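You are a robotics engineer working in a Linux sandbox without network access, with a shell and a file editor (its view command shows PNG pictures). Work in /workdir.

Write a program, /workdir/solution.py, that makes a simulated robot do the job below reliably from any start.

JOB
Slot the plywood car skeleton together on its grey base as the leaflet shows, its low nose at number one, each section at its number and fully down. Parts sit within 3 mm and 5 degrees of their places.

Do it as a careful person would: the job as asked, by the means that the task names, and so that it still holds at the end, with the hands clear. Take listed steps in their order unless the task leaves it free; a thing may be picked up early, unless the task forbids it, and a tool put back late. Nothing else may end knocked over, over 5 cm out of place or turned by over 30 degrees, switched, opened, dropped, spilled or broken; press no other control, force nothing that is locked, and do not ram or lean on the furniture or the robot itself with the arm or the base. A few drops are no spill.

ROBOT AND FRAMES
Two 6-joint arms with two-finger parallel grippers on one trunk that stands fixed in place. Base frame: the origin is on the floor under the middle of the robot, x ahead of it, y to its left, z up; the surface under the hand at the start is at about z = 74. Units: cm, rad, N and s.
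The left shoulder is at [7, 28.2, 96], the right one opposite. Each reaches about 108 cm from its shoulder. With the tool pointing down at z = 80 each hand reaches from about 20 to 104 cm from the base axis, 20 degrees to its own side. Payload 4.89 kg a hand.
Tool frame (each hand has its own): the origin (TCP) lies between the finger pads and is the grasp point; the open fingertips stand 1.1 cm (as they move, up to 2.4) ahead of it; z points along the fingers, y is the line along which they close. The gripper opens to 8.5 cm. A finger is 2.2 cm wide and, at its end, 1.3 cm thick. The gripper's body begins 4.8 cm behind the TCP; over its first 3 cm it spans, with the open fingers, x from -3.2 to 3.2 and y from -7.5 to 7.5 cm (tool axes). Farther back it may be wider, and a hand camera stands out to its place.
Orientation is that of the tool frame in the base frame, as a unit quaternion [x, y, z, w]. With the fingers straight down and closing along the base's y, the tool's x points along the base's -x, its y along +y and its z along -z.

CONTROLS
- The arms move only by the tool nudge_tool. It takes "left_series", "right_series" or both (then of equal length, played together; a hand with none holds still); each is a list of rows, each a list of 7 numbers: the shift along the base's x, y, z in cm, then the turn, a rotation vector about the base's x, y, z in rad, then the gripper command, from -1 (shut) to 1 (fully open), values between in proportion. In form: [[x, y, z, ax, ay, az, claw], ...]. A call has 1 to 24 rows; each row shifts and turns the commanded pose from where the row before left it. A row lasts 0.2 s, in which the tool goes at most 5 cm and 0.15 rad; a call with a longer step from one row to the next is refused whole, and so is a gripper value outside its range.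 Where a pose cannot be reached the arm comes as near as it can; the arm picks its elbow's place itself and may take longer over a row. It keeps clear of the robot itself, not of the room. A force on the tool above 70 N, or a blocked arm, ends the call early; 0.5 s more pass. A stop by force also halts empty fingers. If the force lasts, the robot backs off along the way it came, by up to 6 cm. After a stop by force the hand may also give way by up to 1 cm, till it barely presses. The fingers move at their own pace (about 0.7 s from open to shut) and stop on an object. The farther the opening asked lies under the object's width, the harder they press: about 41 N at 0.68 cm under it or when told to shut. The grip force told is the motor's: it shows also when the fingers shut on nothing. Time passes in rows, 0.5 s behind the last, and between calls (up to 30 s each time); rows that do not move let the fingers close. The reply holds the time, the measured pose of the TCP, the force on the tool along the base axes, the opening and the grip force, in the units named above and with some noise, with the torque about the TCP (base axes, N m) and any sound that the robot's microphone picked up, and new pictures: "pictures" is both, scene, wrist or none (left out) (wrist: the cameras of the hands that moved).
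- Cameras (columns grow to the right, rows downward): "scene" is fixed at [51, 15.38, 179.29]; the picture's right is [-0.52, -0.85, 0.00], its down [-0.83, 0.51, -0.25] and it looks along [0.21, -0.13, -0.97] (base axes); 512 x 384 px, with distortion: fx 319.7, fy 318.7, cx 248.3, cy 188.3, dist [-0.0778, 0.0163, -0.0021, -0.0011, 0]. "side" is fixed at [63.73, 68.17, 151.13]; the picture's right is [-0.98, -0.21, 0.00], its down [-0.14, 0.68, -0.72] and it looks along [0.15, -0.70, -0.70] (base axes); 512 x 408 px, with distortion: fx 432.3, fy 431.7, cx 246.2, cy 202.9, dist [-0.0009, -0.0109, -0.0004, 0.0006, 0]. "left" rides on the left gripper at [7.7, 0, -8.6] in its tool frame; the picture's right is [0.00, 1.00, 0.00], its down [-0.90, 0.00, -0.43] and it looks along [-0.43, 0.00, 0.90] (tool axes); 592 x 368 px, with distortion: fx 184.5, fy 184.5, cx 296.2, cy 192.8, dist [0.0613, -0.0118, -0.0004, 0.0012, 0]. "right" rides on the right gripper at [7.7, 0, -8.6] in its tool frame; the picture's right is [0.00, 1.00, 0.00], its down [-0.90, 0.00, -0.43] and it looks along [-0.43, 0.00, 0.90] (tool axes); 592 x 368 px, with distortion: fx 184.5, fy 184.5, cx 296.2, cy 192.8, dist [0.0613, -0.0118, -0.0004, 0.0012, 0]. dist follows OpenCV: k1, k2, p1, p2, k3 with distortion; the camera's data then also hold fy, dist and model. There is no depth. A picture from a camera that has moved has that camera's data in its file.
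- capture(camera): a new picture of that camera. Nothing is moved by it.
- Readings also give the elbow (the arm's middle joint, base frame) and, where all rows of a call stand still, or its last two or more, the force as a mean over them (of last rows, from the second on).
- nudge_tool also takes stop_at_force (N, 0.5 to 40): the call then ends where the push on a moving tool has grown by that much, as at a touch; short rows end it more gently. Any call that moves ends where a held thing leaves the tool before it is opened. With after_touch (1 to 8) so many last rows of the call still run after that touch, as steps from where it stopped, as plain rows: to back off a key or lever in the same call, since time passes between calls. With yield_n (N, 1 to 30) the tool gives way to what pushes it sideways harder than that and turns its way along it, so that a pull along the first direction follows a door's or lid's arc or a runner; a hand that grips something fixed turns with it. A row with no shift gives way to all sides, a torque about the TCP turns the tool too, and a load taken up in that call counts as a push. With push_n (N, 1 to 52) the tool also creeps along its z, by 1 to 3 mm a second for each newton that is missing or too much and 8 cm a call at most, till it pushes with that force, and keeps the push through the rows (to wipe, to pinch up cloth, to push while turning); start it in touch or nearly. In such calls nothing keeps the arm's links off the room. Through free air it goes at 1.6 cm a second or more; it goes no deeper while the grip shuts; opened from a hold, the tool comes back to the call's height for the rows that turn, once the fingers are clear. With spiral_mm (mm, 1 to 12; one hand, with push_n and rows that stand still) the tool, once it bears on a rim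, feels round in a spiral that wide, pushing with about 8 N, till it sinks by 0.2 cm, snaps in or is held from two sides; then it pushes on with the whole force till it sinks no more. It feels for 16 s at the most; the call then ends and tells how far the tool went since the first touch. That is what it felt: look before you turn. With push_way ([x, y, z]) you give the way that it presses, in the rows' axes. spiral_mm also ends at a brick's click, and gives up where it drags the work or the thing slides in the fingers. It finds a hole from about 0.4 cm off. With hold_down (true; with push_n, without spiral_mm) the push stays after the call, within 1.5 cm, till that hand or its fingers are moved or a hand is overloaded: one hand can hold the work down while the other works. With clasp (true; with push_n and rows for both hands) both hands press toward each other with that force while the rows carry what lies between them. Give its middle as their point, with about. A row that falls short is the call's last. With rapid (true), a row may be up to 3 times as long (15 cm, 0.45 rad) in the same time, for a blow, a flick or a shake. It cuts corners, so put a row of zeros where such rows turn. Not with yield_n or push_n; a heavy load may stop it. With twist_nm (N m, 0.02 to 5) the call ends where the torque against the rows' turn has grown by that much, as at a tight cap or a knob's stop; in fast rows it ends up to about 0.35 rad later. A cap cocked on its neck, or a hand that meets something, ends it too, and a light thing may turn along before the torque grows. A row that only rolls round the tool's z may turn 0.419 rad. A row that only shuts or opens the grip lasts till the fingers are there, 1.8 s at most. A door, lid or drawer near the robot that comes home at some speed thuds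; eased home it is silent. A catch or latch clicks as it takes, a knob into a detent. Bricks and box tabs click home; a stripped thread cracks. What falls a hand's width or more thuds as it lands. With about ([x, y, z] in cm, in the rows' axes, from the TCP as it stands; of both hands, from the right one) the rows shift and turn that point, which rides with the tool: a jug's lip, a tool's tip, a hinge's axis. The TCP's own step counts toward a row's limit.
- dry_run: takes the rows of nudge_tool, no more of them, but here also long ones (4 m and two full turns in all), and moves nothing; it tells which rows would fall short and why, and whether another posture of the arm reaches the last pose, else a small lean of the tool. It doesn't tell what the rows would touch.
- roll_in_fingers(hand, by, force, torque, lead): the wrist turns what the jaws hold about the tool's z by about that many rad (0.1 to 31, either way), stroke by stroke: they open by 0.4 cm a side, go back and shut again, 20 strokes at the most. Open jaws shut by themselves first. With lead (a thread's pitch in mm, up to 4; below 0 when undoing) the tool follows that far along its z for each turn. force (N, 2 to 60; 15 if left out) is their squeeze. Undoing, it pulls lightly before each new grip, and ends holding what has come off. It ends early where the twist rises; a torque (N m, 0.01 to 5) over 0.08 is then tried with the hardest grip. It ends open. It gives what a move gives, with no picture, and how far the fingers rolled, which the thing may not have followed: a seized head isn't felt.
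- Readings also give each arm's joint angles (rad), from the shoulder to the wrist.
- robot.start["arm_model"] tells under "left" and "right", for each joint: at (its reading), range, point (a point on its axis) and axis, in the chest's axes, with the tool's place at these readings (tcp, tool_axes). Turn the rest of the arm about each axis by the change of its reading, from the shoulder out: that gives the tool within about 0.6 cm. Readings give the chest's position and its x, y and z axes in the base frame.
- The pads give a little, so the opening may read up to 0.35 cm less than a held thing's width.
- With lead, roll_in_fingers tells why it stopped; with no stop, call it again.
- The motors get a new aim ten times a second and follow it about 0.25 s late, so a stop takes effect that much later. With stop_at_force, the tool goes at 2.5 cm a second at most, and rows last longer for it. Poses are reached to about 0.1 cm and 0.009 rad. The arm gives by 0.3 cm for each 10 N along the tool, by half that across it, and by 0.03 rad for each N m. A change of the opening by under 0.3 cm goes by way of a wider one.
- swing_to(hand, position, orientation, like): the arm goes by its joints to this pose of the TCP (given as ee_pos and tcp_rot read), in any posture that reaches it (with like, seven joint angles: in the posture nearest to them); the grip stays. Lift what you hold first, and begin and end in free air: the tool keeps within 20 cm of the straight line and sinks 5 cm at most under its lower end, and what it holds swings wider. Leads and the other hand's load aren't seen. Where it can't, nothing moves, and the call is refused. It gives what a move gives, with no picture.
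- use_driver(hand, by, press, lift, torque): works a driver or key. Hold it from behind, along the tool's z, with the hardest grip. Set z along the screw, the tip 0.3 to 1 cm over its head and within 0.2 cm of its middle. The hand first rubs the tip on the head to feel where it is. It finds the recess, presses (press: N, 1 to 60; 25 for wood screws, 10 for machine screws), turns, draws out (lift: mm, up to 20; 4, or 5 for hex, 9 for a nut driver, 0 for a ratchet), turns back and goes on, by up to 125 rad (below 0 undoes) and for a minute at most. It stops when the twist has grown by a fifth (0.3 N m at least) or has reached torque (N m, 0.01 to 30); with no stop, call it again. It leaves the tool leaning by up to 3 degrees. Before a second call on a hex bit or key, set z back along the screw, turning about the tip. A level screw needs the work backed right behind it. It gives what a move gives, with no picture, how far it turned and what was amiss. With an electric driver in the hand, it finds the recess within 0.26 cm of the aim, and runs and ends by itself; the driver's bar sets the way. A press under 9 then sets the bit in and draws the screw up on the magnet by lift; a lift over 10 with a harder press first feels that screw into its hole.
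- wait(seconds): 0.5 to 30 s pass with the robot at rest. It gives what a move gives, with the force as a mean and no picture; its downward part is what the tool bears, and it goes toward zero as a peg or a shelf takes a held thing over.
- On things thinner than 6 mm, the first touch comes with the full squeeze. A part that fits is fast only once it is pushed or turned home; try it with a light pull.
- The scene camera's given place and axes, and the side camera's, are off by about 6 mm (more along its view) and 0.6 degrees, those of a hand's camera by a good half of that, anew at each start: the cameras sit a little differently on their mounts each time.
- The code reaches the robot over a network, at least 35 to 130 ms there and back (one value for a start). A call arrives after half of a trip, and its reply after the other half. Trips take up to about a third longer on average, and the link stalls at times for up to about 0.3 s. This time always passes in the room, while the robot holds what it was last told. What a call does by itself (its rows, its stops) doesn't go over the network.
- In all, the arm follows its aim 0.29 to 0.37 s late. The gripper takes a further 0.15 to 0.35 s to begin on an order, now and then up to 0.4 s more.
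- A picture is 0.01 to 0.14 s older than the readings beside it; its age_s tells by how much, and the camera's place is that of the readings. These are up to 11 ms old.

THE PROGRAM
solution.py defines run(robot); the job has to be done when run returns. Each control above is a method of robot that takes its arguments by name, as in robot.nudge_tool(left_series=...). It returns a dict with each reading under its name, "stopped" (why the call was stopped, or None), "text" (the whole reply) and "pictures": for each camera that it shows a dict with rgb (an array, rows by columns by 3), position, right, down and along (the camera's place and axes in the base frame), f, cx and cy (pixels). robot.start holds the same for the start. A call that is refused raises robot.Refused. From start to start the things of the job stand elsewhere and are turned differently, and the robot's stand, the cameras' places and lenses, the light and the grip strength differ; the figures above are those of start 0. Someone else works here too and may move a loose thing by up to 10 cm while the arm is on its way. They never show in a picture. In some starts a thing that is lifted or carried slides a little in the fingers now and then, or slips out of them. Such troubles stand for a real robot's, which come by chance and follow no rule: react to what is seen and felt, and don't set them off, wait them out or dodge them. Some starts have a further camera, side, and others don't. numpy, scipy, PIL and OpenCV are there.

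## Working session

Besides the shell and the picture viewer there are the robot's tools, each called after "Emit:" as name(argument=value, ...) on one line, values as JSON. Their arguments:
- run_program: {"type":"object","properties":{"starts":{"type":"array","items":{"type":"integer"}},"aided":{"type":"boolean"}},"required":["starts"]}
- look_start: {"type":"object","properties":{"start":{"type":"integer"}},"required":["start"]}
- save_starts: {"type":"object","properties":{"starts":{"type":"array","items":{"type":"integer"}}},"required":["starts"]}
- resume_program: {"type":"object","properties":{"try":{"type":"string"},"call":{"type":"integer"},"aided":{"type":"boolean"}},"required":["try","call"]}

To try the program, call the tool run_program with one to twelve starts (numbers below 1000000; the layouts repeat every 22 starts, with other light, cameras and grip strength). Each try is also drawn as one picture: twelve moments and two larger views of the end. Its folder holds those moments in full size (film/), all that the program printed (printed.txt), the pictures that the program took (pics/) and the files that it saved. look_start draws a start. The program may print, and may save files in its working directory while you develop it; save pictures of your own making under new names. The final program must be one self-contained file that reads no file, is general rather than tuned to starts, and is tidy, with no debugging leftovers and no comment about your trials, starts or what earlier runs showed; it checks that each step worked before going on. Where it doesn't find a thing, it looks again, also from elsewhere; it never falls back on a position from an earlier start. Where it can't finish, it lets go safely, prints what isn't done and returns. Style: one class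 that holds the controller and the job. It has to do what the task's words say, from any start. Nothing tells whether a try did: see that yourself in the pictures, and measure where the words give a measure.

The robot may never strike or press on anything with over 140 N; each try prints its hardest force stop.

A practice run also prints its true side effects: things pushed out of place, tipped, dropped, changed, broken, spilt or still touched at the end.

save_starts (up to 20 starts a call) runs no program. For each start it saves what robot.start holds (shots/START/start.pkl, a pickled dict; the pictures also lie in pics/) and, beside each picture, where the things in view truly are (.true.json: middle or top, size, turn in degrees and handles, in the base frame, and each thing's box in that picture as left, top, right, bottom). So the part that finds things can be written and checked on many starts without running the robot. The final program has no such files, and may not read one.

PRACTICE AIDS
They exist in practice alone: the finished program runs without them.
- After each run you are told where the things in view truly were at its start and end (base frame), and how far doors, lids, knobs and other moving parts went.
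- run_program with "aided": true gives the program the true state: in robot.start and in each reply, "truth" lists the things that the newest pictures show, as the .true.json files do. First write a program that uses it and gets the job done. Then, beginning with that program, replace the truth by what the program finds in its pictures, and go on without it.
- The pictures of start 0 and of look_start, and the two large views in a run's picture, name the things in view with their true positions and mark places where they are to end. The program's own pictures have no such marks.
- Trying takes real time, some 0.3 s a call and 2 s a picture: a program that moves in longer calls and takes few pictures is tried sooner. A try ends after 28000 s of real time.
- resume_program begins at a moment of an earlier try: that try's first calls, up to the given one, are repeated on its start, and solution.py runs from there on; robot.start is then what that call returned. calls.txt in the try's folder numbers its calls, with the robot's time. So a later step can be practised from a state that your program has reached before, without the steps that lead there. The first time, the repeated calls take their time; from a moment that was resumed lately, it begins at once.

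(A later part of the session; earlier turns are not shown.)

Emit:
run_program(starts=[12,13,14,15,16,17,18,19,0,1,2,6])

```text
start 12: the program ran to its end; ended at 2034 s after 737 calls; force stops 0; side effects: none; picture: runs/031_start12/film.png
truly, at the start (base frame, cm): wooden wheel disc middle [92.3, -35.6, 76.7], turned 1.0 degrees; wooden wheel disc middle [82.3, -14.8, 77.5], turned 103.0 degrees; wooden wheel disc middle [93.9, -29.1, 77.5], turned 46.0 degrees; wooden wheel disc middle [71.1, -35.3, 76.7], turned 49.0 degrees; plywood side profile middle [87.1, 0.5, 80.7], turned -90.0 degrees; plywood side profile middle [92.6, 0.5, 80.7], turned -90.0 degrees; plywood section middle [69.7, 29.5, 77.6], turned -90.0 degrees; plywood section middle [79.1, 29.5, 78.1], turned -90.0 degrees; plywood section middle [93.2, 29.5, 79.4], turned -90.0 degrees; plywood section middle [83.8, 29.5, 80.1], turned -90.0 degrees; plywood section middle [88.5, 29.5, 79.9], turned -90.0 degrees; plywood section middle [74.4, 29.5, 79.5], turned -90.0 degrees; plywood section middle [65.0, 29.5, 78.7], turned -90.0 degrees; grey skeleton base middle [72.0, 0.5, 76.7], turned -90.0 degrees; skeleton project board middle [79.1, 4.0, 75.7], turned -90.0 degrees
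truly, at the end (base frame, cm): wooden wheel disc middle [66.6, -10.3, 78.7], turned -90.0 degrees; wooden wheel disc middle [79.4, -10.2, 78.7], turned 90.0 degrees; wooden wheel disc middle [79.3, 10.8, 78.7], turned -90.0 degrees; wooden wheel disc middle [66.5, 10.7, 78.7], turned 90.0 degrees; plywood side profile middle [75.9, 0.3, 81.9], turned -90.0 degrees; plywood side profile middle [69.9, 0.3, 81.9], turned -90.0 degrees; plywood section middle [72.8, 12.9, 80.0], turned -180.0 degrees; plywood section middle [72.8, 8.7, 80.5], turned -180.0 degrees; plywood section middle [72.8, 4.5, 81.8], turned -180.0 degrees; plywood section middle [72.9, 0.3, 82.5], turned -180.0 degrees; plywood section middle [72.9, -3.9, 82.3], turned -180.0 degrees; plywood section middle [72.9, -8.1, 81.9], turned -180.0 degrees; plywood section middle [72.9, -12.3, 81.1], turned 0.0 degrees
calls | 737 | time | 2033.5 | place_plate ('it slipped out of the fingers') | place_plate ('it slipped out of the fingers') | place_plate ('it slipped out of the fingers') | place_plate ('it slipped out of the fingers') | place_plate ('it slipped out of the fingers') | place_plate ('it slipped out of the fingers') | place_plate ('it slipped out of the fingers') | place_plate ('it could not be seen in the hand') | place_plate ('it did not go down') | place_plate ('the fingers did not close on it')

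start 13: the program ran to its end; ended at 1770 s after 687 calls; force stops 0; side effects: none; picture: runs/031_start13/film.png
truly, at the start (base frame, cm): wooden wheel disc middle [69.2, -21.1, 77.5], turned -16.0 degrees; wooden wheel disc middle [93.2, -34.6, 76.7], turned -142.0 degrees; wooden wheel disc middle [84.0, -35.3, 76.7], turned -96.0 degrees; wooden wheel disc middle [80.1, -28.5, 77.5], turned 68.0 degrees; plywood side profile middle [87.1, 0.5, 80.7], turned -90.0 degrees; plywood side profile middle [92.6, 0.5, 80.7], turned -90.0 degrees; plywood section middle [69.7, 29.5, 77.6], turned -90.0 degrees; plywood section middle [79.1, 29.5, 78.1], turned -90.0 degrees; plywood section middle [93.2, 29.5, 79.4], turned -90.0 degrees; plywood section middle [83.8, 29.5, 80.1], turned -90.0 degrees; plywood section middle [88.5, 29.5, 79.9], turned -90.0 degrees; plywood section middle [74.4, 29.5, 79.5], turned -90.0 degrees; plywood section middle [65.0, 29.5, 78.7], turned -90.0 degrees; grey skeleton base middle [72.0, 0.5, 76.7], turned -90.0 degrees
truly, at the end (base frame, cm): wooden wheel disc middle [79.4, -9.9, 78.7], turned 90.0 degrees; wooden wheel disc middle [66.6, 11.0, 78.7], turned 90.0 degrees; wooden wheel disc middle [79.4, 11.1, 78.7], turned 90.0 degrees; wooden wheel disc middle [66.6, -9.9, 78.7], turned 90.0 degrees; plywood side profile middle [76.0, 0.6, 81.9], turned -90.0 degrees; plywood side profile middle [70.0, 0.6, 81.9], turned -90.0 degrees; plywood section middle [73.0, 13.1, 80.0], turned 179.0 degrees; plywood section middle [73.0, 8.9, 80.5], turned 180.0 degrees; plywood section middle [73.0, 4.8, 81.8], turned 0.0 degrees; plywood section middle [73.0, 0.6, 82.5], turned 180.0 degrees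; plywood section middle [73.0, -3.6, 82.3], turned 180.0 degrees; plywood section middle [73.0, -7.8, 81.9], turned 180.0 degrees; plywood section middle [73.0, -12.0, 81.1], turned 0.0 degrees
calls | 687 | time | 1770.2 | place_plate ('it slipped out of the fingers') | place_plate ('it slipped out of the fingers') | place_plate ('it slipped out of the fingers') | place_plate ('it slipped out of the fingers') | place_plate ('it slipped out of the fingers') | place_plate ('it slipped out of the fingers') | place_plate ('it slipped out of the fingers') | place_plate ('it does not sit in its place')

start 14: the program ran to its end; ended at 4670 s after 1630 calls; force stops 0; side effects: none; picture: runs/031_start14/film.png
truly, at the start (base frame, cm): wooden wheel disc middle [70.2, -43.3, 76.7], turned 55.0 degrees; wooden wheel disc middle [102.6, -22.2, 76.7], turned 40.0 degrees; wooden wheel disc middle [59.8, -13.3, 76.7], turned -88.0 degrees; wooden wheel disc middle [103.0, -32.1, 76.7], turned 5.0 degrees; plywood side profile middle [87.1, -9.5, 80.7], turned -90.0 degrees; plywood side profile middle [92.6, -9.5, 80.7], turned -90.0 degrees; plywood section middle [69.7, 19.5, 77.6], turned -90.0 degrees; plywood section middle [79.1, 19.5, 78.1], turned -90.0 degrees; plywood section middle [93.2, 19.5, 79.4], turned -90.0 degrees; plywood section middle [83.8, 19.5, 80.1], turned -90.0 degrees; plywood section middle [88.5, 19.5, 79.9], turned -90.0 degrees; plywood section middle [74.4, 19.5, 79.5], turned -90.0 degrees; plywood section middle [65.0, 19.5, 78.7], turned -90.0 degrees; grey skeleton base middle [72.0, -9.5, 76.7], turned -90.0 degrees; skeleton project board middle [79.1, -6.0, 75.7], turned -90.0 degrees
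truly, at the end (base frame, cm): wooden wheel disc middle [79.3, -19.3, 78.8], turned -89.0 degrees; wooden wheel disc middle [66.5, -19.5, 78.9], turned 91.0 degrees; wooden wheel disc middle [78.9, 1.6, 79.3], turned -89.0 degrees; wooden wheel disc middle [66.2, 1.5, 79.3], turned -89.0 degrees; plywood side profile middle [75.7, -8.9, 82.2], turned -89.0 degrees; plywood side profile middle [69.7, -9.0, 82.3], turned -89.0 degrees; plywood section middle [72.4, 3.7, 80.6], turned -179.0 degrees; plywood section middle [72.5, -0.5, 81.0], turned -179.0 degrees; plywood section middle [72.6, -4.8, 82.3], turned -179.0 degrees; plywood section middle [72.6, -9.0, 82.9], turned -179.0 degrees; plywood section middle [72.7, -13.2, 82.6], turned -179.0 degrees; plywood section middle [72.3, 11.7, 77.5], turned -179.0 degrees; plywood section middle [87.1, -21.1, 78.7], turned -90.0 degrees
calls | 1630 | time | 4670.0 | place_plate ('it slipped out of the fingers') | place_plate ('the fingers cannot get at it') | place_plate ('the fingers cannot get at it') | place_plate ('it slipped out of the fingers') | place_plate ('it slipped out of the fingers') | place_plate ('it slipped out of the fingers') | place_plate ('it slipped out of the fingers') | place_plate ('it slipped out of the fingers') | place_plate ('it met something on its way') | place_plate ('it met something on its way')

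start 15: the program ran to its end; ended at 3927 s after 1422 calls; force stops 0; side effects: none; picture: runs/031_start15/film.png
truly, at the start (base frame, cm): wooden wheel disc middle [81.6, -38.3, 77.5], turned 113.0 degrees; wooden wheel disc middle [63.5, -45.9, 76.7], turned -38.0 degrees; wooden wheel disc middle [98.4, -45.4, 76.7], turned 43.0 degrees; wooden wheel disc middle [72.2, -44.9, 76.7], turned -130.0 degrees; plywood side profile middle [87.1, -9.5, 80.7], turned -90.0 degrees; plywood side profile middle [92.6, -9.5, 80.7], turned -90.0 degrees; plywood section middle [69.7, 19.5, 77.6], turned -90.0 degrees; plywood section middle [79.1, 19.5, 78.1], turned -90.0 degrees; plywood section middle [93.2, 19.5, 79.4], turned -90.0 degrees; plywood section middle [83.8, 19.5, 80.1], turned -90.0 degrees; plywood section middle [88.5, 19.5, 79.9], turned -90.0 degrees; plywood section middle [74.4, 19.5, 79.5], turned -90.0 degrees; plywood section middle [65.0, 19.5, 78.7], turned -90.0 degrees; grey skeleton base middle [72.0, -9.5, 76.7], turned -90.0 degrees
truly, at the end (base frame, cm): wooden wheel disc middle [79.3, -20.0, 78.7], turned -90.0 degrees; wooden wheel disc middle [66.6, 0.9, 78.7], turned 90.0 degrees; wooden wheel disc middle [66.5, -20.0, 78.7], turned 90.0 degrees; wooden wheel disc middle [79.4, 0.9, 78.7], turned -90.0 degrees; plywood side profile middle [75.9, -9.6, 81.9], turned -90.0 degrees; plywood side profile middle [69.9, -9.6, 81.9], turned -90.0 degrees; plywood section middle [78.0, 12.6, 75.0], turned 175.0 degrees; plywood section middle [72.9, -1.1, 80.5], turned 0.0 degrees; plywood section middle [72.9, -5.4, 81.8], turned -180.0 degrees; plywood section middle [97.8, -8.6, 74.8], turned 83.0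 degrees; plywood section middle [72.9, -13.8, 82.3], turned 0.0 degrees; plywood section middle [72.9, -17.9, 81.9], turned -180.0 degrees; plywood section middle [72.9, -22.2, 81.1], turned 0.0 degrees
calls | 1422 | time | 3927.1 | place_plate ('it does not sit in its place') | place_plate ('it slipped out of the fingers') | place_plate ('the fingers did not close on it') | place_plate ('the fingers cannot get at it') | place_plate ('the fingers cannot get at it') | place_plate ('the fingers cannot get at it') | place_plate ('the fingers cannot get at it') | place_plate ('the fingers cannot get at it') | place_plate ('the fingers cannot get at it') | place_plate ('it slipped out of the fingers')

start 16: the program ran to its end; ended at 3534 s after 1325 calls; force stops 0; side effects: none; picture: runs/031_start16/film.png
truly, at the start (base frame, cm): wooden wheel disc middle [67.5, -29.5, 77.5], turned 29.0 degrees; wooden wheel disc middle [87.6, -35.2, 76.7], turned 143.0 degrees; wooden wheel disc middle [76.1, -22.2, 77.5], turned 33.0 degrees; wooden wheel disc middle [69.4, -22.5, 77.5], turned -145.0 degrees; plywood side profile middle [87.1, 0.5, 80.7], turned -90.0 degrees; plywood side profile middle [92.6, 0.5, 80.7], turned -90.0 degrees; plywood section middle [69.7, 29.5, 77.6], turned -90.0 degrees; plywood section middle [79.1, 29.5, 78.1], turned -90.0 degrees; plywood section middle [93.2, 29.5, 79.4], turned -90.0 degrees; plywood section middle [83.8, 29.5, 80.1], turned -90.0 degrees; plywood section middle [88.5, 29.5, 79.9], turned -90.0 degrees; plywood section middle [74.4, 29.5, 79.5], turned -90.0 degrees; plywood section middle [65.0, 29.5, 78.7], turned -90.0 degrees; grey skeleton base middle [72.0, 0.5, 76.7], turned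 -90.0 degrees
truly, at the end (base frame, cm): wooden wheel disc middle [77.8, 11.1, 78.7], turned -92.0 degrees; wooden wheel disc middle [65.1, 11.5, 78.7], turned 88.0 degrees; wooden wheel disc middle [77.1, -9.8, 78.7], turned 87.0 degrees; wooden wheel disc middle [64.3, -9.4, 78.7], turned 88.0 degrees; plywood side profile middle [74.1, 0.7, 81.9], turned -92.0 degrees; plywood side profile middle [68.1, 1.0, 81.9], turned -92.0 degrees; plywood section middle [71.6, 13.4, 80.0], turned 178.0 degrees; plywood section middle [74.8, 23.4, 75.0], turned -176.0 degrees; plywood section middle [71.3, 5.0, 81.8], turned 178.0 degrees; plywood section middle [71.1, 0.8, 82.5], turned -2.0 degrees; plywood section middle [97.5, -10.5, 74.7], turned 92.0 degrees; plywood section middle [70.8, -7.6, 81.9], turned 178.0 degrees; plywood section middle [70.7, -11.8, 81.1], turned -2.0 degrees
truly, parts that move: blue mailer right front ear turns from 90 (shut) to 0 (open) degrees: -0 at the start, -0 to -0 on the way, -0 at the end
calls | 1325 | time | 3534.2 | place_plate ('it slipped out of the fingers') | place_plate ('it slipped out of the fingers') | place_plate ('it slipped out of the fingers') | place_plate ('the fingers cannot get at it') | place_plate ('the fingers cannot get at it') | place_plate ('the fingers cannot get at it') | place_plate ('the fingers cannot get at it') | place_plate ('the fingers cannot get at it') | place_plate ('the fingers cannot get at it') | place_plate ('it slipped out of the fingers')

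start 17: the program ran to its end; ended at 2070 s after 771 calls; force stops 0; side effects: none; picture: runs/031_start17/film.png
truly, at the start (base frame, cm): wooden wheel disc middle [98.2, -29.5, 76.7], turned 116.0 degrees; wooden wheel disc middle [72.4, -40.7, 76.7], turned 0.0 degrees; wooden wheel disc middle [95.3, -39.0, 76.7], turned 100.0 degrees; wooden wheel disc middle [89.0, -40.7, 76.7], turned 120.0 degrees; plywood side profile middle [87.1, -4.5, 80.7], turned -90.0 degrees; plywood side profile middle [92.6, -4.5, 80.7], turned -90.0 degrees; plywood section middle [69.7, 24.5, 77.6], turned -90.0 degrees; plywood section middle [79.1, 24.5, 78.1], turned -90.0 degrees; plywood section middle [93.2, 24.5, 79.4], turned -90.0 degrees; plywood section middle [83.8, 24.5, 80.1], turned -90.0 degrees; plywood section middle [88.5, 24.5, 79.9], turned -90.0 degrees; plywood section middle [74.4, 24.5, 79.5], turned -90.0 degrees; plywood section middle [65.0, 24.5, 78.7], turned -90.0 degrees; grey skeleton base middle [72.0, -4.5, 76.7], turned -90.0 degrees; skeleton project board middle [79.1, -1.0, 75.7], turned -90.0 degrees
truly, at the end (base frame, cm): wooden wheel disc middle [79.4, -14.9, 78.7], turned -90.0 degrees; wooden wheel disc middle [79.3, 6.0, 78.7], turned 90.0 degrees; wooden wheel disc middle [66.6, -14.9, 78.7], turned 90.0 degrees; wooden wheel disc middle [66.6, 5.9, 78.7], turned 90.0 degrees; plywood side profile middle [75.9, -4.5, 81.9], turned -90.0 degrees; plywood side profile middle [70.0, -4.5, 81.9], turned -90.0 degrees; plywood section middle [72.9, 8.1, 80.0], turned 180.0 degrees; plywood section middle [72.9, 3.9, 80.5], turned 180.0 degrees; plywood section middle [72.9, -0.3, 81.8], turned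 180.0 degrees; plywood section middle [72.9, -4.5, 82.5], turned 180.0 degrees; plywood section middle [72.9, -8.7, 82.3], turned -180.0 degrees; plywood section middle [72.9, -12.8, 81.9], turned -180.0 degrees; plywood section middle [72.9, -17.1, 81.1], turned 0.0 degrees
truly, parts that move: blue mailer left front ear turns from 90 (shut) to 0 (open) degrees: -0 at the start, -0 to -0 on the way, -0 at the end
calls | 771 | time | 2069.8 | place_plate ('it slipped out of the fingers') | place_plate ('it slipped out of the fingers') | place_plate ('it slipped out of the fingers') | place_plate ('it was not where it had been') | place_plate ('it slipped out of the fingers') | place_plate ('it slipped out of the fingers') | place_plate ('it was not where it had been') | place_plate ('it slipped out of the fingers') | place_plate ('it slipped out of the fingers') | place_plate ('the fingers did not close on it')

start 18: the program ran to its end; ended at 2904 s after 995 calls; force stops 0; side effects: none; picture: runs/031_start18/film.png
truly, at the start (base frame, cm): wooden wheel disc middle [83.8, -8.5, 77.5], turned 84.0 degrees; wooden wheel disc middle [66.2, -29.3, 76.7], turned 134.0 degrees; wooden wheel disc middle [84.0, -15.1, 77.5], turned 7.0 degrees; wooden wheel disc middle [97.5, 9.6, 76.7], turned -98.0 degrees; plywood side profile middle [87.1, 5.5, 80.7], turned -90.0 degrees; plywood side profile middle [92.6, 5.5, 80.7], turned -90.0 degrees; plywood section middle [69.7, 34.5, 77.6], turned -90.0 degrees; plywood section middle [79.1, 34.5, 78.1], turned -90.0 degrees; plywood section middle [93.2, 34.5, 79.4], turned -90.0 degrees; plywood section middle [83.8, 34.5, 80.1], turned -90.0 degrees; plywood section middle [88.5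, 34.5, 79.9], turned -90.0 degrees; plywood section middle [74.4, 34.5, 79.5], turned -90.0 degrees; plywood section middle [65.0, 34.5, 78.7], turned -90.0 degrees; grey skeleton base middle [72.0, 5.5, 76.7], turned -90.0 degrees; skeleton project board middle [79.1, 9.0, 75.7], turned -90.0 degrees
truly, at the end (base frame, cm): wooden wheel disc middle [78.8, -5.4, 79.4], turned 91.0 degrees; wooden wheel disc middle [66.0, -5.1, 78.9], turned 89.0 degrees; wooden wheel disc middle [66.3, 15.8, 78.9], turned -92.0 degrees; wooden wheel disc middle [79.1, 15.6, 79.3], turned 89.0 degrees; plywood side profile middle [75.4, 5.1, 82.4], turned -91.0 degrees; plywood side profile middle [69.4, 5.3, 82.2], turned -91.0 degrees; plywood section middle [72.6, 17.8, 80.4], turned -1.0 degrees; plywood section middle [72.5, 13.6, 80.9], turned 179.0 degrees; plywood section middle [72.4, 9.4, 82.3], turned 178.0 degrees; plywood section middle [72.3, 5.2, 82.9], turned 179.0 degrees; plywood section middle [72.3, 1.0, 82.8], turned 178.0 degrees; plywood section middle [72.2, -3.2, 82.4], turned -1.0 degrees; plywood section middle [81.3, 3.4, 78.4], turned 79.0 degrees
calls | 995 | time | 2904.2 | place_wheel ('it met something on its way down') | place_wheel ('it met something on its way down') | place_wheel ('it met something on its way down') | place_plate ('it slipped out of the fingers') | place_plate ('it slipped out of the fingers') | place_plate ('it slipped out of the fingers') | place_plate ('it slipped out of the fingers') | place_plate ('it slipped out of the fingers') | place_plate ('it slipped out of the fingers') | place_plate ('it was not where it had been')

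start 19: the program ran to its end; ended at 2965 s after 1042 calls; force stops 0; side effects: none; picture: runs/031_start19/film.png
truly, at the start (base frame, cm): wooden wheel disc middle [64.2, -34.8, 76.7], turned 16.0 degrees; wooden wheel disc middle [72.7, -28.9, 77.5], turned 89.0 degrees; wooden wheel disc middle [101.1, -28.0, 76.7], turned -86.0 degrees; wooden wheel disc middle [82.6, -34.3, 76.7], turned 26.0 degrees; plywood side profile middle [87.1, 0.5, 80.7], turned -90.0 degrees; plywood side profile middle [92.6, 0.5, 80.7], turned -90.0 degrees; plywood section middle [69.7, 29.5, 77.6], turned -90.0 degrees; plywood section middle [79.1, 29.5, 78.1], turned -90.0 degrees; plywood section middle [93.2, 29.5, 79.4], turned -90.0 degrees; plywood section middle [83.8, 29.5, 80.1], turned -90.0 degrees; plywood section middle [88.5, 29.5, 79.9], turned -90.0 degrees; plywood section middle [74.4, 29.5, 79.5], turned -90.0 degrees; plywood section middle [65.0, 29.5, 78.7], turned -90.0 degrees; grey skeleton base middle [72.0, 0.5, 76.7], turned -90.0 degrees; skeleton project board middle [79.1, 4.0, 75.7], turned -90.0 degrees
truly, at the end (base frame, cm): wooden wheel disc middle [66.6, 10.9, 78.7], turned 90.0 degrees; wooden wheel disc middle [79.5, -10.0, 78.7], turned 90.0 degrees; wooden wheel disc middle [66.6, -10.1, 78.7], turned -90.0 degrees; wooden wheel disc middle [79.4, 10.9, 78.7], turned 90.0 degrees; plywood side profile middle [76.0, 0.4, 81.9], turned -90.0 degrees; plywood side profile middle [70.0, 0.4, 81.9], turned -90.0 degrees; plywood section middle [73.0, 13.0, 80.0], turned 180.0 degrees; plywood section middle [73.0, 8.9, 80.5], turned 180.0 degrees; plywood section middle [73.0, 4.6, 81.8], turned 179.0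 degrees; plywood section middle [73.0, 0.4, 82.5], turned -179.0 degrees; plywood section middle [73.0, -3.7, 82.3], turned 0.0 degrees; plywood section middle [73.0, -7.9, 81.9], turned 0.0 degrees; plywood section middle [73.0, -12.1, 81.1], turned 180.0 degrees
calls | 1042 | time | 2965.1 | place_plate ('it slipped out of the fingers') | place_plate ('it slipped out of the fingers') | place_plate ('it slipped out of the fingers') | place_plate ('it slipped out of the fingers') | place_plate ('it slipped out of the fingers') | place_wheel ('no wheel was found within reach') | place_wheel ('no wheel was found within reach') | place_wheel ('no wheel was found within reach') | place_wheel ('no wheel was found within reach') | place_wheel ('no wheel was found within reach')

start 0: the program ran to its end; ended at 3557 s after 1267 calls; force stops 0; side effects: bk section3 on the floor; picture: runs/031_start0/film.png
truly, at the start (base frame, cm): wooden wheel disc middle [65.5, -23.4, 77.5], turned -131.0 degrees; wooden wheel disc middle [75.5, -35.8, 74.7], turned 178.0 degrees; wooden wheel disc middle [93.9, -26.0, 77.5], turned 57.0 degrees; wooden wheel disc middle [91.1, -35.2, 76.7], turned 86.0 degrees; plywood side profile middle [87.1, 0.5, 80.7], turned -90.0 degrees; plywood side profile middle [92.6, 0.5, 80.7], turned -90.0 degrees; plywood section middle [69.7, 29.5, 77.6], turned -90.0 degrees; plywood section middle [79.1, 29.5, 78.1], turned -90.0 degrees; plywood section middle [93.2, 29.5, 79.4], turned -90.0 degrees; plywood section middle [83.8, 29.5, 80.1], turned -90.0 degrees; plywood section middle [88.5, 29.5, 79.9], turned -90.0 degrees; plywood section middle [74.4, 29.5, 79.5], turned -90.0 degrees; plywood section middle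 [65.0, 29.5, 78.7], turned -90.0 degrees; grey skeleton base middle [72.0, 0.5, 76.7], turned -90.0 degrees; skeleton project board middle [79.1, 4.0, 75.7], turned -90.0 degrees
truly, at the end (base frame, cm): wooden wheel disc middle [78.1, 10.8, 78.7], turned 92.0 degrees; wooden wheel disc middle [66.0, -10.4, 78.7], turned 91.0 degrees; wooden wheel disc middle [78.8, -10.2, 78.7], turned -89.0 degrees; wooden wheel disc middle [65.6, 10.5, 78.7], turned 91.0 degrees; plywood side profile middle [75.2, 0.2, 81.9], turned -89.0 degrees; plywood side profile middle [69.2, 0.1, 81.9], turned -89.0 degrees; plywood section middle [71.9, 12.7, 80.0], turned -180.0 degrees; plywood section middle [72.0, 8.5, 80.5], turned -179.0 degrees; plywood section middle [26.9, 45.3, 0.2], turned 3.0 degrees; plywood section middle [72.2, 0.1, 82.5], turned -180.0 degrees; plywood section middle [72.3, -4.0, 82.3], turned -180.0 degrees; plywood section middle [72.4, -8.2, 81.9], turned 0.0 degrees; plywood section middle [81.0, 14.9, 77.7], turned -72.0 degrees
truly, parts that move: blue mailer front wall turns from 90 (shut) to 0 (open) degrees: 0 at the start, 0 to 0 on the way, 0 at the end
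calls | 1267 | time | 3557.1 | place_plate ('it slipped out of the fingers') | place_plate ('it slipped out of the fingers') | place_plate ('it slipped out of the fingers') | place_plate ('it slipped out of the fingers') | place_plate ('it slipped out of the fingers') | place_plate ('it slipped out of the fingers') | place_plate ('stopped in row 5 (left hand): the held thing left the tool; the command | place_plate ('the other hand could not take it') | place_plate ('stopped in row 5 (left hand): the held thing left the tool; the command | place_plate ('stopped in row 1 (left hand): the held thing left the tool; the command

start 1: the program ran to its end; ended at 3358 s after 1217 calls; force stops 0; side effects: none; picture: runs/031_start1/film.png
truly, at the start (base frame, cm): wooden wheel disc middle [94.7, -41.2, 76.7], turned 28.0 degrees; wooden wheel disc middle [79.6, -40.7, 76.7], turned -114.0 degrees; wooden wheel disc middle [100.1, -33.3, 77.5], turned 74.0 degrees; wooden wheel disc middle [80.2, -27.0, 77.5], turned 161.0 degrees; plywood side profile middle [92.1, -4.5, 80.7], turned -90.0 degrees; plywood side profile middle [97.6, -4.5, 80.7], turned -90.0 degrees; plywood section middle [74.7, 24.5, 77.6], turned -90.0 degrees; plywood section middle [84.1, 24.5, 78.1], turned -90.0 degrees; plywood section middle [98.2, 24.5, 79.4], turned -90.0 degrees; plywood section middle [88.8, 24.5, 80.1], turned -90.0 degrees; plywood section middle [93.5, 24.5, 79.9], turned -90.0 degrees; plywood section middle [79.4, 24.5, 79.5], turned -90.0 degrees; plywood section middle [70.0, 24.5, 78.7], turned -90.0 degrees; grey skeleton base middle [77.0, -4.5, 76.7], turned -90.0 degrees; skeleton project board middle [84.1, -1.0, 75.7], turned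 -90.0 degrees
truly, at the end (base frame, cm): wooden wheel disc middle [71.4, 4.5, 78.7], turned 90.0 degrees; wooden wheel disc middle [84.1, -16.4, 78.7], turned -90.0 degrees; wooden wheel disc middle [71.4, -16.4, 78.7], turned 90.0 degrees; wooden wheel disc middle [84.1, 4.6, 78.7], turned -90.0 degrees; plywood side profile middle [80.7, -5.9, 81.9], turned -90.0 degrees; plywood side profile middle [74.8, -5.9, 81.9], turned -90.0 degrees; plywood section middle [70.4, 21.7, 76.6], turned 90.0 degrees; plywood section middle [77.8, 2.4, 80.5], turned 0.0 degrees; plywood section middle [77.8, -1.7, 81.8], turned -1.0 degrees; plywood section middle [77.7, -6.0, 82.5], turned 180.0 degrees; plywood section middle [77.7, -10.1, 82.3], turned 0.0 degrees; plywood section middle [77.8, -14.3, 81.9], turned 0.0 degrees; plywood section middle [77.7, -18.5, 81.1], turned 0.0 degrees
calls | 1217 | time | 3358.4 | place_wheel ('it does not sit in its pocket') | place_plate ('it slipped out of the fingers') | place_plate ('it cannot be set in as it is held') | place_plate ('it cannot be set in as it is held') | place_plate ('the other hand could not take it') | place_plate ('the other hand could not take it') | place_plate ('the other hand could not take it') | place_plate ('it did not go down') | place_plate ('it did not go down') | place_plate ('it did not go down')

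start 2: the program ran to its end; ended at 2040 s after 751 calls; force stops 0; side effects: none; picture: runs/031_start2/film.png
truly, at the start (base frame, cm): wooden wheel disc middle [68.1, -35.6, 76.7], turned -170.0 degrees; wooden wheel disc middle [94.1, -24.2, 77.5], turned -50.0 degrees; wooden wheel disc middle [86.4, -35.2, 76.7], turned 90.0 degrees; wooden wheel disc middle [61.9, -35.9, 76.7], turned 65.0 degrees; plywood side profile middle [87.1, 0.5, 80.7], turned -90.0 degrees; plywood side profile middle [92.6, 0.5, 80.7], turned -90.0 degrees; plywood section middle [69.7, 29.5, 77.6], turned -90.0 degrees; plywood section middle [79.1, 29.5, 78.1], turned -90.0 degrees; plywood section middle [93.2, 29.5, 79.4], turned -90.0 degrees; plywood section middle [83.8, 29.5, 80.1], turned -90.0 degrees; plywood section middle [88.5, 29.5, 79.9], turned -90.0 degrees; plywood section middle [74.4, 29.5, 79.5], turned -90.0 degrees; plywood section middle [65.0, 29.5, 78.7], turned -90.0 degrees; grey skeleton base middle [72.0, 0.5, 76.7], turned -90.0 degrees; skeleton project board middle [79.1, 4.0, 75.7], turned -90.0 degrees
truly, at the end (base frame, cm): wooden wheel disc middle [66.6, -10.1, 78.7], turned 90.0 degrees; wooden wheel disc middle [79.4, -10.0, 78.7], turned 90.0 degrees; wooden wheel disc middle [79.4, 10.9, 78.7], turned 90.0 degrees; wooden wheel disc middle [66.6, 11.1, 78.7], turned 90.0 degrees; plywood side profile middle [76.0, 0.5, 81.9], turned -90.0 degrees; plywood side profile middle [70.0, 0.5, 81.9], turned -90.0 degrees; plywood section middle [73.0, 13.1, 80.0], turned 180.0 degrees; plywood section middle [73.0, 8.9, 80.5], turned 180.0 degrees; plywood section middle [73.0, 4.7, 81.8], turned 180.0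 degrees; plywood section middle [73.0, 0.5, 82.5], turned 180.0 degrees; plywood section middle [73.0, -3.7, 82.3], turned 180.0 degrees; plywood section middle [73.0, -7.9, 81.9], turned 179.0 degrees; plywood section middle [73.0, -12.1, 81.1], turned 180.0 degrees
calls | 751 | time | 2040.1 | place_plate ('it slipped out of the fingers') | place_plate ('it slipped out of the fingers') | place_plate ('it slipped out of the fingers') | place_plate ('it slipped out of the fingers') | place_plate ('it slipped out of the fingers') | place_plate ('the fingers cannot get at it') | place_plate ('the fingers cannot get at it') | place_plate ('it slipped out of the fingers') | place_plate ('it slipped out of the fingers')

start 6: the program ran to its end; ended at 10211 s after 3885 calls; force stops 0; side effects: bk section3 on the floor; picture: runs/031_start6/film.png
truly, at the start (base frame, cm): wooden wheel disc middle [64.4, -18.0, 77.5], turned 16.0 degrees; wooden wheel disc middle [75.1, -30.1, 74.7], turned -18.0 degrees; wooden wheel disc middle [94.4, -21.9, 77.5], turned -71.0 degrees; wooden wheel disc middle [88.0, -19.2, 77.5], turned 78.0 degrees; plywood side profile middle [87.1, 5.5, 80.7], turned -90.0 degrees; plywood side profile middle [92.6, 5.5, 80.7], turned -90.0 degrees; plywood section middle [69.7, 34.5, 77.6], turned -90.0 degrees; plywood section middle [79.1, 34.5, 78.1], turned -90.0 degrees; plywood section middle [93.2, 34.5, 79.4], turned -90.0 degrees; plywood section middle [83.8, 34.5, 80.1], turned -90.0 degrees; plywood section middle [88.5, 34.5, 79.9], turned -90.0 degrees; plywood section middle [74.4, 34.5, 79.5], turned -90.0 degrees; plywood section middle [65.0, 34.5, 78.7], turned -90.0 degrees; grey skeleton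 base middle [72.0, 5.5, 76.7], turned -90.0 degrees; skeleton project board middle [79.1, 9.0, 75.7], turned -90.0 degrees
truly, at the end (base frame, cm): wooden wheel disc middle [76.8, 21.9, 78.8], turned 89.0 degrees; wooden wheel disc middle [64.0, 1.0, 79.4], turned 92.0 degrees; wooden wheel disc middle [79.3, 17.4, 77.5], turned 91.0 degrees; wooden wheel disc middle [76.8, 0.9, 78.8], turned -89.0 degrees; plywood side profile middle [73.6, 11.4, 82.1], turned -90.0 degrees; plywood side profile middle [67.7, 11.5, 82.4], turned -90.0 degrees; plywood section middle [70.5, 24.1, 80.4], turned 180.0 degrees; plywood section middle [70.5, 19.9, 80.9], turned -1.0 degrees; plywood section middle [39.2, 10.2, 0.2], turned 28.0 degrees; plywood section middle [99.2, 16.2, 74.7], turned 91.0 degrees; plywood section middle [83.8, 7.6, 75.6], turned -95.0 degrees; plywood section middle [73.4, 35.7, 79.5], turned -89.0 degrees; plywood section middle [66.1, 34.9, 76.7], turned -125.0 degrees
Not done: section 7 is not in place. Last try: it did not go down.
calls | 3885 | time | 10210.8 | place_plate ('it slipped out of the fingers') | place_plate ('it slipped out of the fingers') | place_plate ('it slipped out of the fingers') | place_plate ('it did not go down') | place_plate ('it did not go down') | place_wheel ('it met something on its way') | place_wheel ('it met something on its way') | place_wheel ('it does not sit in its pocket') | place_wheel ('it met something on its way down') | place_wheel ('it met something on its way down')
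```

```bash
cd /workdir; cp -r src w/src_v5d; python3 w/sumc.py 031 12 13 14 15 16 17 18 19 0 1 2 6 | cut -c1-420
```

```text
--- start 12
  section 7 D17/50 slip <0.80 -2.0,21.5,-0.5 y0.98 z0.19> unseen notdown <..> noclose <0.80 -1.5,20.1,-0.6 y0.98 z0.20>
--- start 13
  section 7 D35/50 slip <0.74 0.9,9.3,8.5 y0.93 z-0.36> notsit
--- start 14
  w no wheel was found within reac no wheel was found within reac no wheel was found within reac no wheel was found within reac no wheel was found within reac no wheel was found within reac no wheel was found within reac no wheel was found within reac metway no wheel was found within reac no wheel was found within reac no wheel was found within reac no wheel was found within reac no wheel was found within reac no whe
  section 1 D6/27 slip <0.81 -1.7,20.4,0.5 y1.00 z-0.01> NOPLAN . <0.82 -1.7,20.4,0.4 y1.00 z0.01> <..>
  section 7 <0.76 -7.0,29.0,-1.2 y0.01 z1.00> notdown <0.74 15.0,-11.1,-1.2 y0.01 z1.00> notdown <..> notdown <0.73 15.0,-11.4,-1.2 y0.01 z1.00> notdown <..> notdown <0.73 15.0,-11.7,-1.2 y0.01 z1.00> notdown <..> notdown <0.73 15.0,-11.7,-1.2 y0.00 z1.00> notdown
  section 6 D22/38 slip <0.86 0.9,15.4,4.3 y0.83 z-0.56> metway metway slip <0.77 0.3,16.3,5.2 y0.76 z-0.65> handover handover <..> fingersmet <0.82 0.3,16.6,4.5 y0.81 z-0.59> fingersmet
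--- start 15
  e profile notsit
  w no wheel was found within reac no wheel was found within reac
  section 1 D10/27 slip <0.75 5.7,21.8,-1.0 y0.76 z0.64> noclose <0.84 6.7,22.9,-0.9 y0.95 z0.31> NOPLAN . <0.88 6.7,22.9,-0.9 y0.96 z0.29> . <..> <0.81 6.7,23.0,-1.0 y0.95 z0.32> NOPLAN <..> . <0.80 6.7,22.9,-0.9 y0.96 z0.27> . <0.83 6.2,24.9,-0.6 y1.00 z-0.08>
  section 6 <0.73 2.3,29.2,-1.2 y0.00 z1.00> D4/36 slip <0.75 12.8,9.7,-1.1 y0.00 z1.00>
  section 4 <0.77 11.8,29.0,-1.1 y0.00 z1.00> D8/38 slip <0.83 29.8,0.7,-1.9 y0.98 z0.17> noclose <0.81 31.2,0.1,-1.8 y0.99 z0.13> NOPLAN . <0.82 31.1,0.1,-1.8 y0.99 z0.14> NOPLAN <0.80 31.2,0.2,-1.8 y0.99 z0.14> NOPLAN . <0.81 31.1,0.1,-1.8 y0.99 z0.14> NOPLAN
  section 2 <0.47 6.9,29.0,-1.8 y0.06 z1.00> <0.74 7.0,29.0,-1.7 y0.04 z1.00> D19/33 slip <0.83 4.3,-24.1,-1.0 y0.93 z0.38> handover notsit
  section 5 <0.78 16.4,28.9,-1.1 y0.00 z1.00> D17/26 slip <0.71 8.2,-14.0,5.8 y0.54 z-0.17> <..> fingersmet <0.76 6.6,-14.1,5.1 y0.57 z-0.03>
  section 3 D22/34 slip <0.85 1.7,20.9,-0.5 y0.98 z0.19> fingersmet <..>
  section 7 notwhere <0.74 -7.1,29.0,-1.2 y0.05 z1.00> D33/53 slip <0.44 37.6,4.6,-1.0 y1.00 z0.03> <0.79 -0.5,19.3,-1.1 y0.34 z0.94>
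--- start 16
  section 2 D13/28 slip <0.31 15.7,11.1,3.7 y0.88 z-0.47> <0.94 3.8,23.5,-1.0 y0.85 z0.53> slip <0.89 3.4,26.0,-0.7 y1.00 z-0.04> . . <0.75 3.4,26.0,-0.8 y1.00 z-0.02> . <..> <0.80 3.4,26.0,-0.8 y1.00 z-0.01> NOPLAN <..> . <0.78 3.4,26.0,-0.9 y1.00 z0.01> NOPLAN <0.83 3.5,25.9,-0.7 y1.00 z-0.05>
  section 6 <0.78 2.4,31.3,-1.2 y0.00 z1.00> D22/32 slip <0.82 1.0,6.6,8.5 y0.97 z-0.23>
  section 4 <0.84 11.8,29.0,-1.1 y0.00 z1.00> D32/36 slip <0.79 1.0,2.9,11.4 y0.91 z-0.42>
  section 7 <0.78 -7.0,29.0,-1.2 y0.00 z1.00> D21/34 slip <0.75 9.5,-12.3,5.2 y0.57 z-0.13> notdown handover <0.71 15.2,-11.2,1.4 y0.00 z1.00> <0.80 15.1,-11.2,1.4 y0.00 z1.00> notwhere <0.75 15.8,-10.9,1.4 y0.00 z1.00> notsit
  section 5 <0.83 16.6,28.9,-1.1 y0.00 z1.00> D17/32 slip <0.78 10.2,-13.9,2.9 y0.68 z0.45> fingersmet <0.83 10.3,-13.8,3.0 y0.66 z0.44> notdown <0.84 20.8,-10.8,-0.4 y0.99 z-0.15> NOPLAN <0.82 22.5,-10.8,-0.4 y0.99 z-0.15> NOPLAN . <0.85 22.5,-10.8,-0.4 y0.99 z-0.14> NOPLAN .
--- start 17
  section 4 notwhere <0.81 11.8,29.4,-1.1 y0.06 z1.00> D5/34 slip <0.88 13.2,20.4,-0.1 y0.90 z0.41>
  section 6 notwhere <0.81 2.3,29.0,-1.2 y0.06 z1.00> D6/39 slip <0.75 2.1,21.2,-0.5 y0.01 z0.99>
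  section 7 D41/50 slip <0.53 40.8,4.9,0.3 y0.95 z0.18> <0.79 0.9,-0.3,9.3 y0.48 z0.88> noclose <..> notsit
--- start 18
  w metdown metdown metdown
  section 1 slip <0.75 -2.3,29.0,-1.0 y0.00 z1.00> D10/26 slip <0.81 0.2,20.7,-0.2 y0.69 z0.71> <..>
  section 7 <0.64 -7.0,28.9,-1.1 y0.00 z1.00> <..> D21/46 slip <0.44 38.7,10.3,-0.5 y0.92 z0.24> <..> NOTFOUND <0.42 37.2,11.7,5.4 y0.79 z-0.51> <0.75 8.3,-1.1,5.8 y0.50 z-0.87> NOPLAN <..> <0.82 8.2,-1.0,5.8 y0.50 z-0.86> notfree <0.39 37.5,12.9,4.2 y0.91 z-0.37> <0.81 7.5,-1.7,5.9 y0.47 z-0.88> NOPLAN <0.68 7.8,-1.4,5.9 y0.47 z-0.88> . <..> <0.84 7.7,-1.4,5.9 y0.47 z-0.88> NOPLAN <0.68 7.8,-1.4,5.8 y0.47 z-0.88> .
  section 6 notwhere <0.73 2.4,29.2,-1.1 y0.05 z1.00> D12/39 slip <0.81 0.3,20.7,-0.5 y0.98 z0.17>
--- start 19
  w no wheel was found within reac no wheel was found within reac no wheel was found within reac no wheel was found within reac no wheel was found within reac no wheel was found within reac no wheel was found within reac no wheel was found within reac
  section 5 D17/37 slip <0.83 5.9,21.4,-1.1 y0.00 z1.00> <..> slip <0.86 1.1,18.4,-0.6 y0.98 z0.19> <..>
  section 6 <0.72 2.3,29.2,-1.1 y0.00 z1.00> D23/32 slip <0.73 0.9,3.9,11.0 y0.91 z-0.42>
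  section 7 <0.65 -7.0,29.0,-1.2 y0.01 z1.00> <..> D17/33 slip <0.45 39.3,7.7,4.2 y0.90 z-0.36> <0.47 40.5,5.8,-0.0 y0.93 z0.20> NOTFOUND <0.46 38.6,7.8,5.3 y0.82 z-0.53> <0.44 39.5,7.8,-0.8 y0.93 z0.27> NOTFOUND <0.48 38.2,7.8,5.6 y0.83 z-0.53> <0.82 10.5,-7.3,6.2 y0.43 z-0.24>
--- start 0
  section 2 D9/28 slip <0.26 3.5,21.4,7.2 y0.01 z1.00> <0.87 4.2,21.1,-0.4 y0.37 z0.92>
  section 3 D24/31 slip <0.29 2.0,45.7,9.2 y0.91 z0.36> <0.39 8.8,48.8,10.8 y0.99 z0.02> NOTFOUND <0.29 -1.0,4.4,1.5 y0.06 z1.00> <0.36 7.5,43.4,12.0 y1.00 z-0.03> NOTFOUND <0.28 -1.1,4.4,1.4 y0.06 z1.00> <0.33 2.5,4.2,0.8 y0.02 z1.00> NOTFOUND <..> <0.37 2.2,4.1,1.1 y0.06 z1.00> NOTFOUND <0.30 1.4,4.4,1.5 y0.05 z1.00> <0.37 2.5,4.7,1.3 y0.02 z1.00> NOTFOUND <0.39 5.7,43.1,10.6 y0.99 z-0.13> <0.34 7.6,52.6,8.7 y0.92 
  section 5 <0.81 16.4,29.0,-1.2 y0.00 z1.00> D19/29 slip <0.86 1.0,17.1,3.3 y0.92 z-0.39> stopped in row 5 (left hand):  handover <0.84 1.9,17.3,3.5 y0.90 z-0.44> stopped in row 5 (left hand):  stopped in row 1 (left hand):  stopped in row 1 (left hand):  <0.79 2.7,18.5,3.2 y0.98 z-0.22> <..> stopped in row 6 (right hand):
  section 4 <0.83 11.7,29.0,-1.2 y0.00 z1.00> D24/32 slip <0.76 1.4,16.1,5.9 y0.76 z-0.64>
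  section 7 <0.74 -6.9,29.1,-1.2 y0.01 z1.00> D13/46 slip <0.52 12.7,15.3,-0.8 y0.72 z0.69> <0.60 12.8,15.3,-0.7 y0.73 z0.68> NOTFOUND <..> <0.70 12.6,15.3,-0.9 y0.70 z0.71> fingersmet <0.74 12.5,15.2,-1.0 y0.69 z0.72> fingersmet <..> fingersmet <0.75 12.5,15.2,-1.0 y0.69 z0.73> fingersmet <..> fingersmet <0.72 12.6,15.2,-1.0 y0.70 z0.71> fingersmet
  section 6 notwhere <0.75 2.5,35.2,-1.1 y0.05 z1.00> D15/42 slip <0.91 3.1,31.9,0.8 y0.97 z-0.08>
--- start 1
  w notsit
  section 1 D22/27 slip <0.75 1.6,17.8,2.5 y0.77 z-0.64> asheld asheld <..> <0.81 1.6,17.2,3.2 y0.63 z-0.77> handover handover handover <0.81 1.8,17.3,3.2 y0.66 z-0.75> <..> notdown notdown notdown
  section 6 <0.81 2.4,29.3,-1.2 y0.00 z1.00> D30/39 slip <0.64 0.9,4.6,10.8 y0.90 z-0.44> <..>
  section 2 <0.81 7.0,29.0,-1.2 y0.00 z1.00> D22/32 slip <0.29 14.8,-7.0,-1.4 y0.06 z1.00> <0.73 1.0,-2.4,12.4 y0.97 z-0.24>
  section 7 notwhere <0.68 -7.1,29.1,-1.2 y0.05 z1.00> <..> D47/53 slip <0.71 1.0,-8.2,11.6 y1.00 z0.03> <0.68 0.9,-8.3,11.5 y0.99 z0.12> noclose <..> <..> noclose <0.62 1.0,-7.7,11.4 y0.99 z0.13> <..> noclose <0.65 0.9,-7.2,11.4 y0.99 z0.12> <..> noclose <..> <0.70 0.9,-7.0,11.5 y0.99 z0.13>
--- start 2
  section 5 D9/37 slip <0.90 13.1,21.5,0.4 y1.00 z0.04> NOPLAN . <0.86 13.1,21.5,0.4 y1.00 z0.04> <..>
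  section 6 <0.78 2.4,29.6,-1.2 y0.06 z1.00> D18/31 slip <0.74 2.3,16.7,5.2 y0.76 z-0.65>
--- start 6
  w metway metway notsit metdown metdown metdown metdown metdown metdown metdown notwhere metdown metdown metdown metdown metdown metdown notwhere notdown notdown notdown notdown notdown notdown notwhere
  section 3 D25/30 slip <0.87 0.9,5.3,8.8 y0.97 z-0.23> notdown notdown <0.39 10.7,41.9,12.6 y1.00 z-0.03> <0.40 0.9,5.2,9.1 y0.97 z-0.23> NOTFOUND <0.40 6.0,42.8,10.6 y0.99 z-0.14> <0.39 1.4,4.1,1.4 y0.01 z1.00> NOTFOUND <0.37 0.3,4.0,1.4 y0.02 z1.00> <0.40 0.9,5.2,9.1 y0.97 z-0.23> NOTFOUND <..> <0.36 0.8,5.4,9.1 y0.97 z-0.23> NOTFOUND <0.39 0.2,4.0,1.3 y0.02 z1.00> <0.38 1.4,3.9,1.4 y0.03 z1.00> NOTFOUND <0.35 10.
  section 5 <0.82 14.9,28.8,-1.2 y0.00 z1.00> <0.85 15.1,11.0,-1.2 y0.00 z1.00> notdown <..> notdown <0.79 15.1,10.5,-0.7 y0.82 z0.57> notdown <0.80 7.3,4.5,0.8 y0.97 z-0.01> notdown <0.85 5.9,4.8,2.1 y0.00 z0.96> notdown <0.84 5.8,4.9,2.2 y0.00 z0.96> notdown <0.83 6.8,2.2,1.0 y0.98 z-0.20> NOPLAN
  section 4 <0.82 10.2,28.7,-1.1 y0.00 z1.00> notdown <..> notdown <0.82 10.2,27.7,-1.2 y0.00 z1.00> notdown <..> notdown <0.80 10.2,27.2,-1.2 y0.00 z1.00> notdown <..> notdown <0.83 10.2,28.1,-1.2 y0.00 z1.00> notdown <..> notdown <0.84 10.2,26.2,-1.1 y0.00 z1.00>
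  section 6 notwhere <0.77 0.8,28.4,-1.2 y0.00 z1.00> notdown <..> notdown <0.81 0.8,28.1,-1.2 y0.00 z1.00> notdown <..> notdown <0.80 0.8,27.9,-1.2 y0.00 z1.00> notdown <..> notdown <0.79 0.8,30.2,-1.2 y0.00 z1.00> notdown
  section 7 notwhere <0.75 -8.6,28.2,-1.2 y0.00 z1.00> notdown metway
```

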